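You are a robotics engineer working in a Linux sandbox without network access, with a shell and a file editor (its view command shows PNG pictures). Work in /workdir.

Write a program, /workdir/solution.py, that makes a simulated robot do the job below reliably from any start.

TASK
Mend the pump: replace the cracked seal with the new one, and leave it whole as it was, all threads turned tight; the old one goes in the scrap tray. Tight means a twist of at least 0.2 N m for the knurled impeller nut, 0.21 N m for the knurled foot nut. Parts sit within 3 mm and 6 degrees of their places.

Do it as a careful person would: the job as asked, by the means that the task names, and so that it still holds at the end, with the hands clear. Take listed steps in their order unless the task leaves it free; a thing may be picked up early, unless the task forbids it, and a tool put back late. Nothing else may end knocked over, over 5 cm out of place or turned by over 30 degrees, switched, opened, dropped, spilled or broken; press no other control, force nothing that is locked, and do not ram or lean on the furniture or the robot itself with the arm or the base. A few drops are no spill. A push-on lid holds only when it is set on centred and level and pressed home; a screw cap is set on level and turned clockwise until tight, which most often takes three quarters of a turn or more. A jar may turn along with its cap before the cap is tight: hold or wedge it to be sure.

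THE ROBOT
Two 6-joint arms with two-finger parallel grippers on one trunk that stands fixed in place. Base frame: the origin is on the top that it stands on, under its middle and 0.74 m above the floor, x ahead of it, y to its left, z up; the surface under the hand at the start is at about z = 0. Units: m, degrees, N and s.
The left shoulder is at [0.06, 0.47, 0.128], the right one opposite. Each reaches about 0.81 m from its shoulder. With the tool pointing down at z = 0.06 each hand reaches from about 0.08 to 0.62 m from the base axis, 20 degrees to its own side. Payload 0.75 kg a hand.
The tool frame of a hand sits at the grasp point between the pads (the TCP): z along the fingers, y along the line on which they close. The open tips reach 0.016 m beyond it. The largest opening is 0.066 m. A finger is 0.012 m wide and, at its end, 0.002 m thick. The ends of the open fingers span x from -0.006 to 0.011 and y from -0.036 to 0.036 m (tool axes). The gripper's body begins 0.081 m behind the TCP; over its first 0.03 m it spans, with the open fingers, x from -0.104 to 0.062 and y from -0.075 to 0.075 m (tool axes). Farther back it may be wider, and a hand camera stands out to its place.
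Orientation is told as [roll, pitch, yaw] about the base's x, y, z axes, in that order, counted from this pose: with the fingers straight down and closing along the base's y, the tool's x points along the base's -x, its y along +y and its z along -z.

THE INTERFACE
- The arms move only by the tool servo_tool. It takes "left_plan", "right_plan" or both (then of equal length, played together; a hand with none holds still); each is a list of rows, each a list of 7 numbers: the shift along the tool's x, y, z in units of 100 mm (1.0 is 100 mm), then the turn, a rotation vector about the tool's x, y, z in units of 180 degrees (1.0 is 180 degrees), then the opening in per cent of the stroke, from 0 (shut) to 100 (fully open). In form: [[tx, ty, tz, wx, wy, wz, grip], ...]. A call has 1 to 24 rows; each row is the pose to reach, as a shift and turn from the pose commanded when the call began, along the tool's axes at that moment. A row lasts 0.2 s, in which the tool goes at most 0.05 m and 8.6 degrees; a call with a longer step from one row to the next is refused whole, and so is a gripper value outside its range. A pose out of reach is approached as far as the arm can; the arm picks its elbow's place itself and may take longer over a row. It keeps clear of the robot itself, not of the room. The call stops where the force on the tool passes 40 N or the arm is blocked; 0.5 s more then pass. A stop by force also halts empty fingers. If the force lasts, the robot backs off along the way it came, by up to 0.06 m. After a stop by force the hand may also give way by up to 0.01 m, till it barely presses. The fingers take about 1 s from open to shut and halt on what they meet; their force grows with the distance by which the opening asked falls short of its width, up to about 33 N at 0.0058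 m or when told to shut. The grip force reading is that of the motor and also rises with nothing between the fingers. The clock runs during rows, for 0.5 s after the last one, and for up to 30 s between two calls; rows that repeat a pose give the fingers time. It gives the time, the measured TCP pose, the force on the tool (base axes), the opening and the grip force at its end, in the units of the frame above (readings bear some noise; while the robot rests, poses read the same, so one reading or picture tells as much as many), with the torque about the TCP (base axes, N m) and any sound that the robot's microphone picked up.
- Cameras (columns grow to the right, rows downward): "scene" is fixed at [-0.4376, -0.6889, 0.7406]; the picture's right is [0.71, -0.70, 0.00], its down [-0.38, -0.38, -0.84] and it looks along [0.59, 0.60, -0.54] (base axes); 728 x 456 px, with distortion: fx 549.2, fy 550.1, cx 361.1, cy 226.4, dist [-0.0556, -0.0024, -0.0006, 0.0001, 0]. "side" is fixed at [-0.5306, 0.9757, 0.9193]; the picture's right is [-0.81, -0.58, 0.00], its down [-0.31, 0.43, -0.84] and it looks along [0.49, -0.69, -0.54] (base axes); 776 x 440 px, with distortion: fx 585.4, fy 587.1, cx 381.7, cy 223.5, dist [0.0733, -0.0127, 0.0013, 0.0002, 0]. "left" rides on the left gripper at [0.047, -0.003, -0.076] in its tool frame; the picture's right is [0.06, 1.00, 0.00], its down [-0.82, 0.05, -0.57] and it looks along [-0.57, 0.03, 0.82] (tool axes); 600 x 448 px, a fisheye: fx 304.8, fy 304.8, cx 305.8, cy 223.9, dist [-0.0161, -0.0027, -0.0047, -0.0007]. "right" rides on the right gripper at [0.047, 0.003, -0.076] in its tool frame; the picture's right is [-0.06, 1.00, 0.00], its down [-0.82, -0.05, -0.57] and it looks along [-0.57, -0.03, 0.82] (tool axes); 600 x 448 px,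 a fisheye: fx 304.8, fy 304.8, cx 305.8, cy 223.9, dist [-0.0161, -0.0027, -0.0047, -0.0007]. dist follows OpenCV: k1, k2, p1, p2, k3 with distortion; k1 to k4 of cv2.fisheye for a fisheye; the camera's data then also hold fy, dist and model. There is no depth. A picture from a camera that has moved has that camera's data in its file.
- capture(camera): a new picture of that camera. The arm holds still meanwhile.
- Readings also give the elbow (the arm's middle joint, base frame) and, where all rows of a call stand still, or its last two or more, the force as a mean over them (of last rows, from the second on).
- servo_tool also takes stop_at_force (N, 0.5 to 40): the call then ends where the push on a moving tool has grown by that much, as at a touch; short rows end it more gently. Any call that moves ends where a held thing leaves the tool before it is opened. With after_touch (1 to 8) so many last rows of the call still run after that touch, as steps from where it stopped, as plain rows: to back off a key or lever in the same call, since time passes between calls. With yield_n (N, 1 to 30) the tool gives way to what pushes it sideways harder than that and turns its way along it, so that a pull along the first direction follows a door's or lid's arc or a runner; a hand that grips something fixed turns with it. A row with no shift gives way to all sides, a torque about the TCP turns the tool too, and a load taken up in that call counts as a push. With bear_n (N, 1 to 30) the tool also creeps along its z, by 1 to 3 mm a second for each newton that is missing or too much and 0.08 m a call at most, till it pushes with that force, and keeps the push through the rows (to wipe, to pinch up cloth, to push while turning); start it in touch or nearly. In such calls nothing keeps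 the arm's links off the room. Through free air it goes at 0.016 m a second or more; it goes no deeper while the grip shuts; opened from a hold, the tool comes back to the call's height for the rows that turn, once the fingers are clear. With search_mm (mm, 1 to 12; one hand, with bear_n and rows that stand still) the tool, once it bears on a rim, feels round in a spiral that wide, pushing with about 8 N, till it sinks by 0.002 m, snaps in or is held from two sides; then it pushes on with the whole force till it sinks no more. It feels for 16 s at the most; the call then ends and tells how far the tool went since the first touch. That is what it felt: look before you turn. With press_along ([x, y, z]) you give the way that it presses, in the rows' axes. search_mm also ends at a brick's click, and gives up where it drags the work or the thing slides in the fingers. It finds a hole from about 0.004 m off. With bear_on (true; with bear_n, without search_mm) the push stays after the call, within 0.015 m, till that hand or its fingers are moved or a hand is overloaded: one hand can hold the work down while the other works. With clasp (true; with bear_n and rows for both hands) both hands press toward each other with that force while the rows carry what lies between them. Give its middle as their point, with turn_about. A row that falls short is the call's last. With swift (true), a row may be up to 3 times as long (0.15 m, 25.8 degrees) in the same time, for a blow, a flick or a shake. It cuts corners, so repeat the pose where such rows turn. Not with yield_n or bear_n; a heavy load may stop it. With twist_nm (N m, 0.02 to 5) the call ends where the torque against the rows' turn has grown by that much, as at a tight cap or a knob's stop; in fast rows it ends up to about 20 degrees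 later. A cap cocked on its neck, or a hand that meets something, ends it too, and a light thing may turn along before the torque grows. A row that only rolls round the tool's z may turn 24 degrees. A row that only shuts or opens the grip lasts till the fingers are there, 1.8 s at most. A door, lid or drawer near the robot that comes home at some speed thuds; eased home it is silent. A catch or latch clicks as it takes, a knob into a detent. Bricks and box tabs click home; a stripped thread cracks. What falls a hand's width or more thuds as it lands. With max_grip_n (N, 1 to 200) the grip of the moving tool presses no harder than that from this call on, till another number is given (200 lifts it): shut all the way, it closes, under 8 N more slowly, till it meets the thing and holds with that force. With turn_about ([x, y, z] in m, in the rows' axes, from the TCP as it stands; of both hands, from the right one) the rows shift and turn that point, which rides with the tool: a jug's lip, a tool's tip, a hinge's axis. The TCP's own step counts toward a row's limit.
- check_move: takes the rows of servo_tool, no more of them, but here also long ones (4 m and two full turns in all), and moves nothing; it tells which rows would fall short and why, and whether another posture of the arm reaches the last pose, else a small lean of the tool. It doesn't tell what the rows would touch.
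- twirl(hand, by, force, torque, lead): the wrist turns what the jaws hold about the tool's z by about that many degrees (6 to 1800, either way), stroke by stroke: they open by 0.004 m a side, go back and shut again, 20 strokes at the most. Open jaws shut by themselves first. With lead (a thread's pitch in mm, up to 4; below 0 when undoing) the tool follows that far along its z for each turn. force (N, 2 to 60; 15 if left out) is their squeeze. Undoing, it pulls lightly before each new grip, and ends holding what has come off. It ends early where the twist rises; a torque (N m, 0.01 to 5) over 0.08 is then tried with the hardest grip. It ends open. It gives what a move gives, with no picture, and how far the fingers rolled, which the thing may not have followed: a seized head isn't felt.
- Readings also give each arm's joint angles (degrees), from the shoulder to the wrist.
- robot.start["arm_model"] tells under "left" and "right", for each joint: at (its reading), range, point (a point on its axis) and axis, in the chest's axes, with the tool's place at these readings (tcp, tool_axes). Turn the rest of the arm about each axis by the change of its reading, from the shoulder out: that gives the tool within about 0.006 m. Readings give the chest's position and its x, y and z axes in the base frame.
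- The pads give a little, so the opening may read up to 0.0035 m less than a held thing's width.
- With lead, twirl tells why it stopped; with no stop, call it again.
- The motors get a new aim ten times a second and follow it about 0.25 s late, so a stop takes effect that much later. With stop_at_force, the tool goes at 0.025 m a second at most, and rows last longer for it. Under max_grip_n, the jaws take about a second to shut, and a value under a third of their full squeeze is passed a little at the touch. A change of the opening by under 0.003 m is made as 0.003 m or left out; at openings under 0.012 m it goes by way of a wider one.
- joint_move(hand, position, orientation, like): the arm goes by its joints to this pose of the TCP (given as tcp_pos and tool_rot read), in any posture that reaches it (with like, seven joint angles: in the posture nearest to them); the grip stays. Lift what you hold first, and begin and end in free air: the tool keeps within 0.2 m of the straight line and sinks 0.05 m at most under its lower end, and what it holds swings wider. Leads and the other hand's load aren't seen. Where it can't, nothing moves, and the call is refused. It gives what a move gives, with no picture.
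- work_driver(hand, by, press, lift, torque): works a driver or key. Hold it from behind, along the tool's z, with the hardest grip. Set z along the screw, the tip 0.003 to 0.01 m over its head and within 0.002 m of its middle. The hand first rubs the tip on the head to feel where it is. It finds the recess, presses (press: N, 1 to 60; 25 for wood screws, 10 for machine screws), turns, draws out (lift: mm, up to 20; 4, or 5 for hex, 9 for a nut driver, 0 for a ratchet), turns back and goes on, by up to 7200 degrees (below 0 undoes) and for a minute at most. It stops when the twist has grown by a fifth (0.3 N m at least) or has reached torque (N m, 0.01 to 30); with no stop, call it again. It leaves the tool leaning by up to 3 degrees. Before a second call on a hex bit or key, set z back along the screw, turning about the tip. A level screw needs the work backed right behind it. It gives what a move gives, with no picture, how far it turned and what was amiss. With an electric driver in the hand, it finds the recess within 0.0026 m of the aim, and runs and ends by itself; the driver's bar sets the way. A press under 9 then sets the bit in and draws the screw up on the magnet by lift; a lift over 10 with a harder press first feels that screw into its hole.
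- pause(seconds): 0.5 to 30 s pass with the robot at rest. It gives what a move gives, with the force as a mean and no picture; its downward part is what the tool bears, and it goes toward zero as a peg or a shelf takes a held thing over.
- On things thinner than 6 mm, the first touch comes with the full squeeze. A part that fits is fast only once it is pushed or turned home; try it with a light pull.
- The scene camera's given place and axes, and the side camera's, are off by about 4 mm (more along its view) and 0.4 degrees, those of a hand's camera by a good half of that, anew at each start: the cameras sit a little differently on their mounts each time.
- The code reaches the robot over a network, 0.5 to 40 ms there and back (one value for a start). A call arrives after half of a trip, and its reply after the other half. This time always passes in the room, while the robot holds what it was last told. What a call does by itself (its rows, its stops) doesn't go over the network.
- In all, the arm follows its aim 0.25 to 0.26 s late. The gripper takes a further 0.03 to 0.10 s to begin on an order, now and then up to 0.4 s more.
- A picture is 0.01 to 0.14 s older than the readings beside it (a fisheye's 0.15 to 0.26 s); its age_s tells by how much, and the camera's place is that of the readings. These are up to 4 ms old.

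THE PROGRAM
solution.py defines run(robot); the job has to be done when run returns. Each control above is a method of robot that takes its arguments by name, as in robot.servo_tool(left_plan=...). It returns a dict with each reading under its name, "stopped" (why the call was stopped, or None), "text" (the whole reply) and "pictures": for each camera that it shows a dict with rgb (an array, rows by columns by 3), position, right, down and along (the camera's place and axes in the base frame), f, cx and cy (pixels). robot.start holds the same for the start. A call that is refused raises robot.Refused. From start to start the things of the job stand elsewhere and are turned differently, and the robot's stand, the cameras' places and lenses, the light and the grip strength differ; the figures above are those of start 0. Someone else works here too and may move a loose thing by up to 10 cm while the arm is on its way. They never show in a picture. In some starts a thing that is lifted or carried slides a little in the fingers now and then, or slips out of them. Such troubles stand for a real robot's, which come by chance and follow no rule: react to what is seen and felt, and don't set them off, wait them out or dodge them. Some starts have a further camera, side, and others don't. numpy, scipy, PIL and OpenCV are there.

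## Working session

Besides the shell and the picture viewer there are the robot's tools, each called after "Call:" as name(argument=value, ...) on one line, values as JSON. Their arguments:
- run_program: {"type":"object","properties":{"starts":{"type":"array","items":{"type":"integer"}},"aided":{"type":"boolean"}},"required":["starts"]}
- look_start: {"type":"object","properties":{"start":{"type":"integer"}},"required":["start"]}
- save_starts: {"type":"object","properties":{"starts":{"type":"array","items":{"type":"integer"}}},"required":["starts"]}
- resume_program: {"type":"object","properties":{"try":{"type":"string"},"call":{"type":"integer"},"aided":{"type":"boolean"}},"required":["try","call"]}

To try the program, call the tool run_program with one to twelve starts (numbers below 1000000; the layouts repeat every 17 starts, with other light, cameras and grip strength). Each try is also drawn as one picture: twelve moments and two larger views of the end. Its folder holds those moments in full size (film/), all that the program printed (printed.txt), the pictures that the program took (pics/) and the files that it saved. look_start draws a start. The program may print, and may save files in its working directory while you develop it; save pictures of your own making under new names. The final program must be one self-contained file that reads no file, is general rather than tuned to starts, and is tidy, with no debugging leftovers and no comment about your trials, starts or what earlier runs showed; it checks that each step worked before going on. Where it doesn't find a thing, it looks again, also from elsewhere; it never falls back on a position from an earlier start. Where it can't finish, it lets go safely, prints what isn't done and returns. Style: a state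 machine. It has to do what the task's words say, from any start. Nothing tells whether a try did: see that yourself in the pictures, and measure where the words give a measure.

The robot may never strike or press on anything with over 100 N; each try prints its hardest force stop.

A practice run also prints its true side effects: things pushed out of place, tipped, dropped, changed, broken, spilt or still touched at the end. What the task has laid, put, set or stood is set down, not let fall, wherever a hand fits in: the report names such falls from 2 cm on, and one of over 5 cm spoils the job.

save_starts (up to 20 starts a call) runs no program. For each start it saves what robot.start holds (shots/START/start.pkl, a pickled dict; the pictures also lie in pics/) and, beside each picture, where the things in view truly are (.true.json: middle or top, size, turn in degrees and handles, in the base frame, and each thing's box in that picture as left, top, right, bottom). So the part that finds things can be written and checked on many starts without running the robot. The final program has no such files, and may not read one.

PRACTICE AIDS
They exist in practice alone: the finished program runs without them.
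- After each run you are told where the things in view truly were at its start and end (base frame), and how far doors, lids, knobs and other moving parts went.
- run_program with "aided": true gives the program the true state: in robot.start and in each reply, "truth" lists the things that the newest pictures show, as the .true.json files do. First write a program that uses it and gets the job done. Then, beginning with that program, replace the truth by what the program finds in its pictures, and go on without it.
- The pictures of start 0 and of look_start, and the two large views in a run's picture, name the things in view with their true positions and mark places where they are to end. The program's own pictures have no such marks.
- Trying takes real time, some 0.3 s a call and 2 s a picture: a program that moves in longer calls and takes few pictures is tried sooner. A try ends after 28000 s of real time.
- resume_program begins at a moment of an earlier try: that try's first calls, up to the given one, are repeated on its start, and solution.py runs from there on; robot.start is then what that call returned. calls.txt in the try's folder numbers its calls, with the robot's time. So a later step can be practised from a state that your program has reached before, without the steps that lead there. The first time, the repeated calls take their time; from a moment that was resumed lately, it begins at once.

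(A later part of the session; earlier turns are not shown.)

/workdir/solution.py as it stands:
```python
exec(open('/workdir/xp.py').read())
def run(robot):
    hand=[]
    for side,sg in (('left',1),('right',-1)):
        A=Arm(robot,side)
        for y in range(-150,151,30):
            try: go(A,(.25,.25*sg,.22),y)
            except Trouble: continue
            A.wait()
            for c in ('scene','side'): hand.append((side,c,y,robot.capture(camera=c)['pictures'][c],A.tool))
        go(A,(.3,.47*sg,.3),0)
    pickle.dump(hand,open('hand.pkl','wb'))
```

View /workdir/v/a.png

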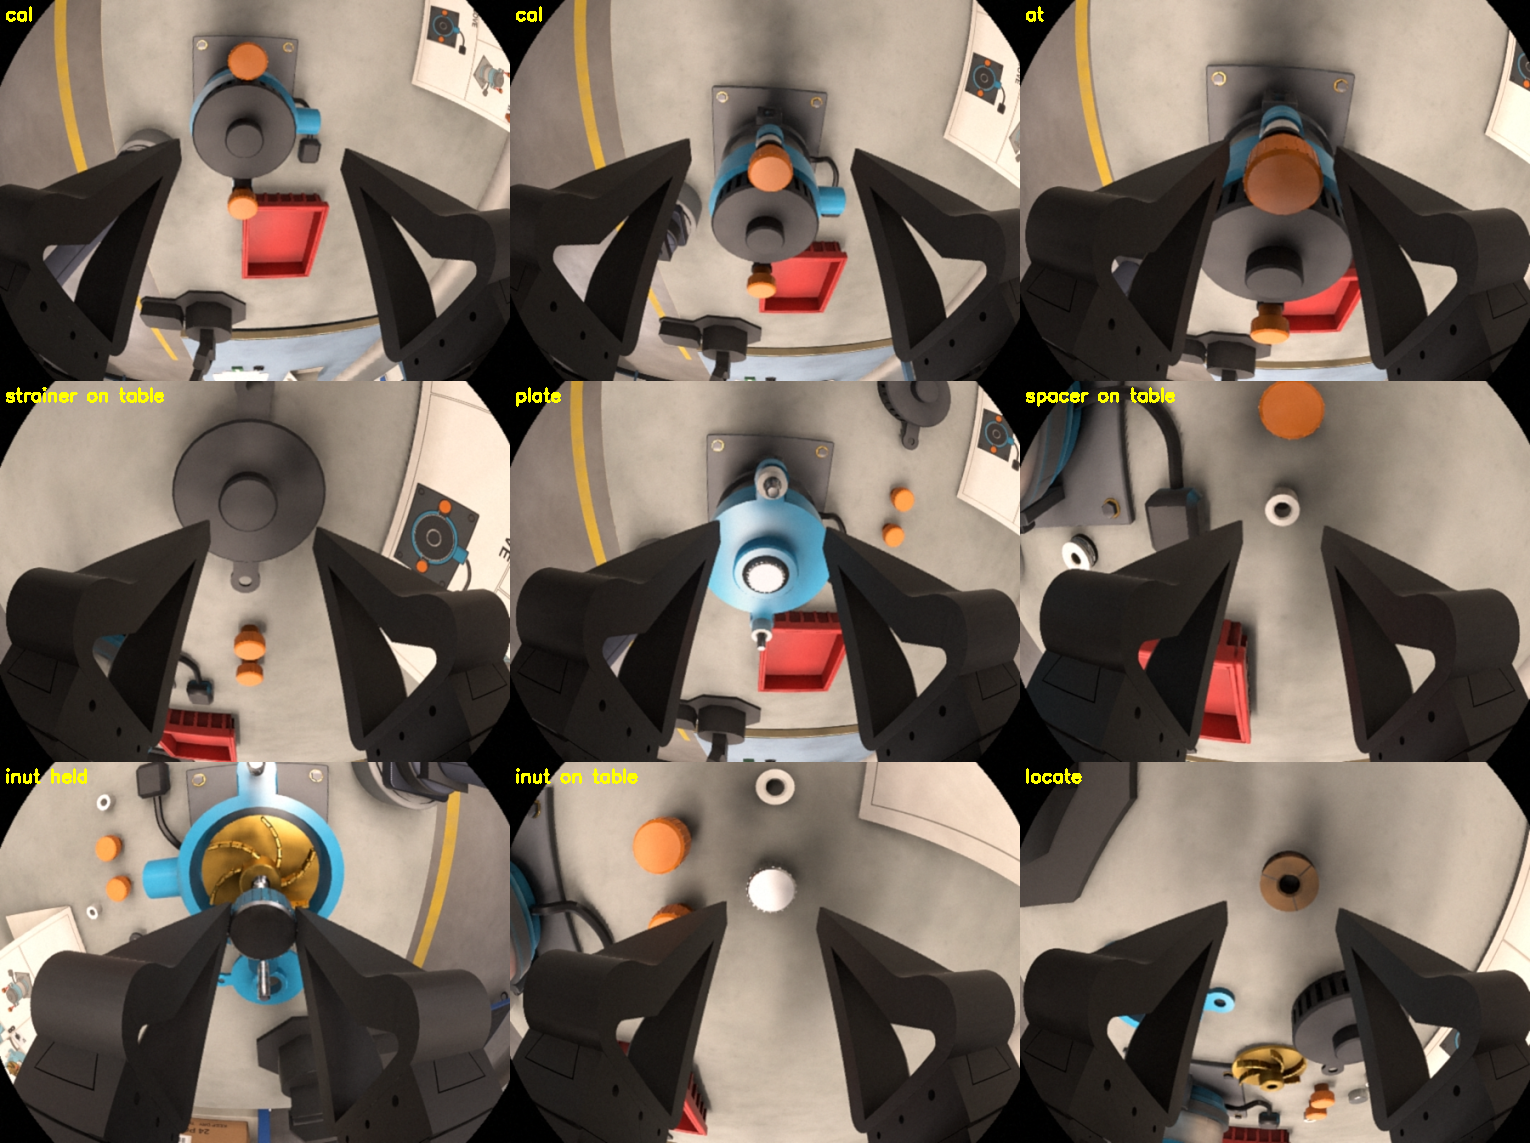

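```bash
cd /workdir && cat runs/015_start13/solution.py; cut -c1-150 runs/015_start13/out.txt | head -70; cat runs/015_start13/printed.txt | head
```

```text
exec(open('/workdir/xp.py').read())
def run(robot):
    L=load_arm(robot,'/workdir/runs/014_start13/L.pkl')
    def truth(n,c='left'):
        return [(t['yaw'],t['foot_top_z'][0]) for t in robot.capture(camera=c)['truth'] if n in t['name']]
    def rep(tag):
        T=[]
        for i in range(3): L.wait(); T.append(L.torque[2])
        pr(tag,f'q {L.angles[5]/DEG:.1f} defl {(L.angles[5]-L.aim[5])/DEG:.2f} T',T,np.round(L.tool[:3,3]/MM,1),L.opening,truth('knurled impeller nut'),truth('open imp'),L.stopped,*[x for x in L.text.split('\n') if 'ound' in x])
    L.set_opening(.036); L.move(pointing_down((.145,.1,.165),yaw_of(L.tool))); L.roll(L.angles[5]-140*DEG); L.settle(pointing_down((.145,.1,.153),yaw_of(L.tool)),along=1*MM); L.set_opening(0); rep('grip')
    for k in range(10): L.roll(1*DEG); rep('+1')
    for k in range(16): L.roll(6*DEG,step=3*DEG); rep('+6')
    for k in range(12): L.roll(-1*DEG); rep('-1')
    for k in range(16): L.roll(-6*DEG,step=3*DEG); rep('-6')
grip q 139.5 defl 1.60 T [np.float64(0.01), np.float64(0.02), np.float64(0.04)] [145.3 100.4 152.9] 0.0244 [(-98.0, 0.134)] [(178.0, 0.11)] None
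+1 q 139.0 defl 2.10 T [np.float64(0.13), np.float64(0.09), np.float64(0.08)] [145.3 100.4 152.9] 0.0241 [(-98.0, 0.134)] [(178.0, 0.11)] None
+1 q 138.1 defl 2.15 T [np.float64(0.12), np.float64(0.1), np.float64(0.07)] [145.3 100.4 152.8] 0.0241 [(-99.0, 0.134)] [(178.0, 0.11)] None
+1 q 137.1 defl 2.15 T [np.float64(0.1), np.float64(0.08), np.float64(0.06)] [145.3 100.4 152.8] 0.0241 [(-100.0, 0.134)] [(178.0, 0.11)] None
+1 q 136.2 defl 2.26 T [np.float64(0.12), np.float64(0.09), np.float64(0.04)] [145.3 100.4 152.8] 0.0241 [(-101.0, 0.134)] [(177.0, 0.11)] None
+1 q 135.1 defl 2.24 T [np.float64(0.1), np.float64(0.13), np.float64(0.08)] [145.4 100.3 152.7] 0.0241 [(-102.0, 0.134)] [(177.0, 0.11)] None
+1 q 134.0 defl 2.08 T [np.float64(0.15), np.float64(0.15), np.float64(0.13)] [145.4 100.3 152.7] 0.0241 [(-103.0, 0.134)] [(176.0, 0.11)] None
+1 q 133.1 defl 2.18 T [np.float64(0.16), np.float64(0.1), np.float64(0.12)] [145.4 100.3 152.7] 0.0241 [(-104.0, 0.134)] [(176.0, 0.11)] None
+1 q 132.2 defl 2.28 T [np.float64(0.18), np.float64(0.12), np.float64(0.08)] [145.4 100.3 152.7] 0.0241 [(-105.0, 0.134)] [(176.0, 0.11)] None
+1 q 131.2 defl 2.28 T [np.float64(0.17), np.float64(0.14), np.float64(0.13)] [145.3 100.2 152.7] 0.0241 [(-106.0, 0.134)] [(175.0, 0.11)] None
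+1 q 130.1 defl 2.19 T [np.float64(0.22), np.float64(0.17), np.float64(0.13)] [145.4 100.2 152.7] 0.0241 [(-107.0, 0.134)] [(175.0, 0.11)] None
+6 q 124.7 defl 2.79 T [np.float64(0.34), np.float64(0.3), np.float64(0.25)] [145.4 100.2 152.6] 0.0241 [(-112.0, 0.134)] [(174.0, 0.11)] None
+6 q 118.9 defl 2.96 T [np.float64(0.39), np.float64(0.36), np.float64(0.27)] [145.2 100.1 152.6] 0.0241 [(-114.0, 0.134)] [(173.0, 0.11)] None
+6 q 112.9 defl 3.01 T [np.float64(0.35), np.float64(0.31), np.float64(0.28)] [145.2  99.9 152.6] 0.0244 [(-115.0, 0.134)] [(173.0, 0.11)] None
+6 q 107.1 defl 3.21 T [np.float64(0.32), np.float64(0.34), np.float64(0.29)] [144.9  99.7 152.6] 0.0244 [(-116.0, 0.134)] [(173.0, 0.11)] None
+6 q 101.0 defl 3.08 T [np.float64(0.4), np.float64(0.35), np.float64(0.32)] [143.8  99.2 152.6] 0.0248 [(-117.0, 0.134)] [(172.0, 0.11)] None
+6 q 95.2 defl 3.31 T [np.float64(0.37), np.float64(0.31), np.float64(0.29)] [142.8  99.  152.5] 0.0248 [(-118.0, 0.134)] [(172.0, 0.11)] None
+6 q 89.3 defl 3.42 T [np.float64(0.36), np.float64(0.35), np.float64(0.33)] [141.6  99.  152.7] 0.0244 [(-119.0, 0.134)] [(172.0, 0.11)] None
+6 q 82.6 defl 2.68 T [np.float64(0.23), np.float64(0.2), np.float64(0.21)] [140.2  99.3 152.5] 0.0241 [(-119.0, 0.134)] [(171.0, 0.11)] None
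+6 q 75.9 defl 1.95 T [np.float64(0.13), np.float64(0.14), np.float64(0.13)] [138.8 100.  152.3] 0.0233 [(-119.0, 0.134)] [(171.0, 0.11)] None
+6 q 70.9 defl 3.00 T [np.float64(0.36), np.float64(0.32), np.float64(0.34)] [138.  100.4 152.4] 0.0229 [(-119.0, 0.134)] [(171.0, 0.11)] None
+6 q 65.2 defl 3.34 T [np.float64(0.36), np.float64(0.36), np.float64(0.29)] [137.6 101.5 152.5] 0.0229 [(-120.0, 0.134)] [(171.0, 0.11)] None
+6 q 60.1 defl 4.18 T [np.float64(0.61), np.float64(0.56), np.float64(0.47)] [138.2 101.7 152.1] 0.0233 [(-121.0, 0.134)] [(170.0, 0.11)] None
+6 q 52.6 defl 2.70 T [np.float64(0.23), np.float64(0.22), np.float64(0.21)] [137.3 103.4 152.2] 0.0218 [(-121.0, 0.134)] [(170.0, 0.11)] None
+6 q 47.1 defl 3.23 T [np.float64(0.29), np.float64(0.29), np.float64(0.25)] [136.6 104.8 152.3] 0.0207 [(-122.0, 0.134)] [(170.0, 0.11)] None
+6 q 41.5 defl 3.58 T [np.float64(0.43), np.float64(0.38), np.float64(0.38)] [136.  105.9 152.2] 0.0204 [(-122.0, 0.134)] [(170.0, 0.11)] None
+6 q 34.8 defl 2.92 T [np.float64(0.27), np.float64(0.23), np.float64(0.26)] [136.  107.8 152.1] 0.0189 [(-122.0, 0.134)] [(170.0, 0.11)] None
-1 q 34.7 defl 1.76 T [np.float64(0.07), np.float64(0.08), np.float64(0.09)] [136.  107.9 152.1] 0.0189 [(-122.0, 0.134)] [(170.0, 0.11)] None
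-1 q 35.2 defl 1.25 T [np.float64(-0.04), np.float64(-0.03), np.float64(-0.03)] [136.  107.8 152.1] 0.0189 [(-122.0, 0.134)] [(170.0, 0.11)] None
-1 q 35.7 defl 0.75 T [np.float64(-0.09), np.float64(-0.07), np.float64(-0.04)] [135.9 107.8 152. ] 0.0189 [(-121.0, 0.134)] [(170.0, 0.11)] None
-1 q 36.4 defl 0.54 T [np.float64(-0.15), np.float64(-0.14), np.float64(-0.15)] [135.8 107.7 152. ] 0.0189 [(-121.0, 0.134)] [(171.0, 0.11)] None
-1 q 37.4 defl 0.46 T [np.float64(-0.19), np.float64(-0.12), np.float64(-0.12)] [135.6 107.6 152. ] 0.0189 [(-120.0, 0.134)] [(171.0, 0.11)] None
-1 q 38.7 defl 0.79 T [np.float64(-0.18), np.float64(-0.13), np.float64(-0.12)] [135.6 107.3 152.1] 0.0185 [(-119.0, 0.134)] [(171.0, 0.11)] None
-1 q 39.6 defl 0.69 T [np.float64(-0.14), np.float64(-0.13), np.float64(-0.08)] [135.4 107.2 152.1] 0.0185 [(-119.0, 0.134)] [(171.0, 0.11)] None
-1 q 40.4 defl 0.49 T [np.float64(-0.18), np.float64(-0.17), np.float64(-0.13)] [135.3 107.1 152.1] 0.0185 [(-118.0, 0.134)] [(172.0, 0.11)] None
-1 q 41.7 defl 0.83 T [np.float64(-0.21), np.float64(-0.15), np.float64(-0.11)] [135.1 107.  152.1] 0.0185 [(-117.0, 0.134)] [(172.0, 0.11)] None
-1 q 42.5 defl 0.63 T [np.float64(-0.18), np.float64(-0.11), np.float64(-0.08)] [135.  106.7 152. ] 0.0185 [(-117.0, 0.134)] [(172.0, 0.11)] None
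-1 q 43.5 defl 0.59 T [np.float64(-0.23), np.float64(-0.15), np.float64(-0.1)] [134.8 106.6 151.9] 0.0185 [(-116.0, 0.134)] [(173.0, 0.11)] None
-1 q 44.4 defl 0.53 T [np.float64(-0.16), np.float64(-0.16), np.float64(-0.14)] [134.7 106.4 151.9] 0.0181 [(-115.0, 0.134)] [(173.0, 0.11)] None
-6 q 51.6 defl 0.00 T [np.float64(0.0), np.float64(0.04), np.float64(0.01)] [127.2 107.3 150.9] 0.0 [(-115.0, 0.134)] [(173.0, 0.11)] None
-6 q 57.6 defl -0.02 T [np.float64(-0.05), np.float64(0.01), np.float64(0.0)] [127.  107.2 150.8] 0.0 [(-115.0, 0.134)] [(173.0, 0.11)] None
-6 q 63.4 defl -0.17 T [np.float64(-0.02), np.float64(-0.02), np.float64(-0.02)] [126.7 107.1 150.8] 0.0 [(-115.0, 0.134)] [(173.0, 0.11)] None
-6 q 69.6 defl -0.04 T [np.float64(-0.04), np.float64(0.0), np.float64(0.03)] [126.9 107.1 150.8] 0.0 [(-115.0, 0.134)] [(173.0, 0.11)] None
-6 q 75.3 defl -0.30 T [np.float64(0.0), np.float64(-0.02), np.float64(-0.01)] [126.6 107.5 151.2] 0.0 [(-115.0, 0.134)] [(173.0, 0.11)] None
-6 q 81.3 defl -0.28 T [np.float64(-0.01), np.float64(-0.01), np.float64(0.0)] [126.  107.2 151.2] 0.0 [(-115.0, 0.134)] [(173.0, 0.11)] None
-6 q 87.1 defl -0.47 T [np.float64(-0.03), np.float64(-0.02), np.float64(-0.03)] [125.7 106.9 151.1] 0.0 [(-115.0, 0.134)] [(173.0, 0.11)] None
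-6 q 93.6 defl -0.02 T [np.float64(-0.04), np.float64(-0.04), np.float64(0.0)] [125.4 107.  151.1] 0.0 [(-115.0, 0.134)] [(173.0, 0.11)] None
-6 q 99.4 defl -0.21 T [np.float64(-0.04), np.float64(-0.06), np.float64(-0.01)] [125.2 106.9 151.2] 0.0 [(-115.0, 0.134)] [(173.0, 0.11)] None
-6 q 105.5 defl -0.10 T [np.float64(0.01), np.float64(-0.02), np.float64(0.02)] [125.1 107.3 151.2] 0.0 [(-115.0, 0.134)] [(173.0, 0.11)] None
-6 q 111.2 defl -0.42 T [np.float64(-0.04), np.float64(-0.05), np.float64(-0.04)] [125.2 106.7 151.4] 0.0 [(-115.0, 0.134)] [(173.0, 0.11)] None
-6 q 117.5 defl -0.12 T [np.float64(-0.03), np.float64(-0.03), np.float64(-0.08)] [125.7 106.9 151.4] 0.0 [(-115.0, 0.134)] [(173.0, 0.11)] None
-6 q 123.4 defl -0.17 T [np.float64(0.0), np.float64(-0.01), np.float64(-0.01)] [126.3 107.1 151. ] 0.0 [(-115.0, 0.134)] [(173.0, 0.11)] None
-6 q 129.4 defl -0.19 T [np.float64(0.0), np.float64(0.01), np.float64(0.01)] [126.6 107.4 151.2] 0.0 [(-115.0, 0.134)] [(173.0, 0.11)] None
-6 q 135.5 defl -0.16 T [np.float64(0.03), np.float64(0.01), np.float64(-0.02)] [127.  107.6 151.1] 0.0 [(-115.0, 0.134)] [(173.0, 0.11)] None
-6 q 141.1 defl -0.51 T [np.float64(-0.04), np.float64(-0.07), np.float64(-0.06)] [126.6 107.1 151. ] 0.0 [(-115.0, 0.134)] [(173.0, 0.11)] None
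```

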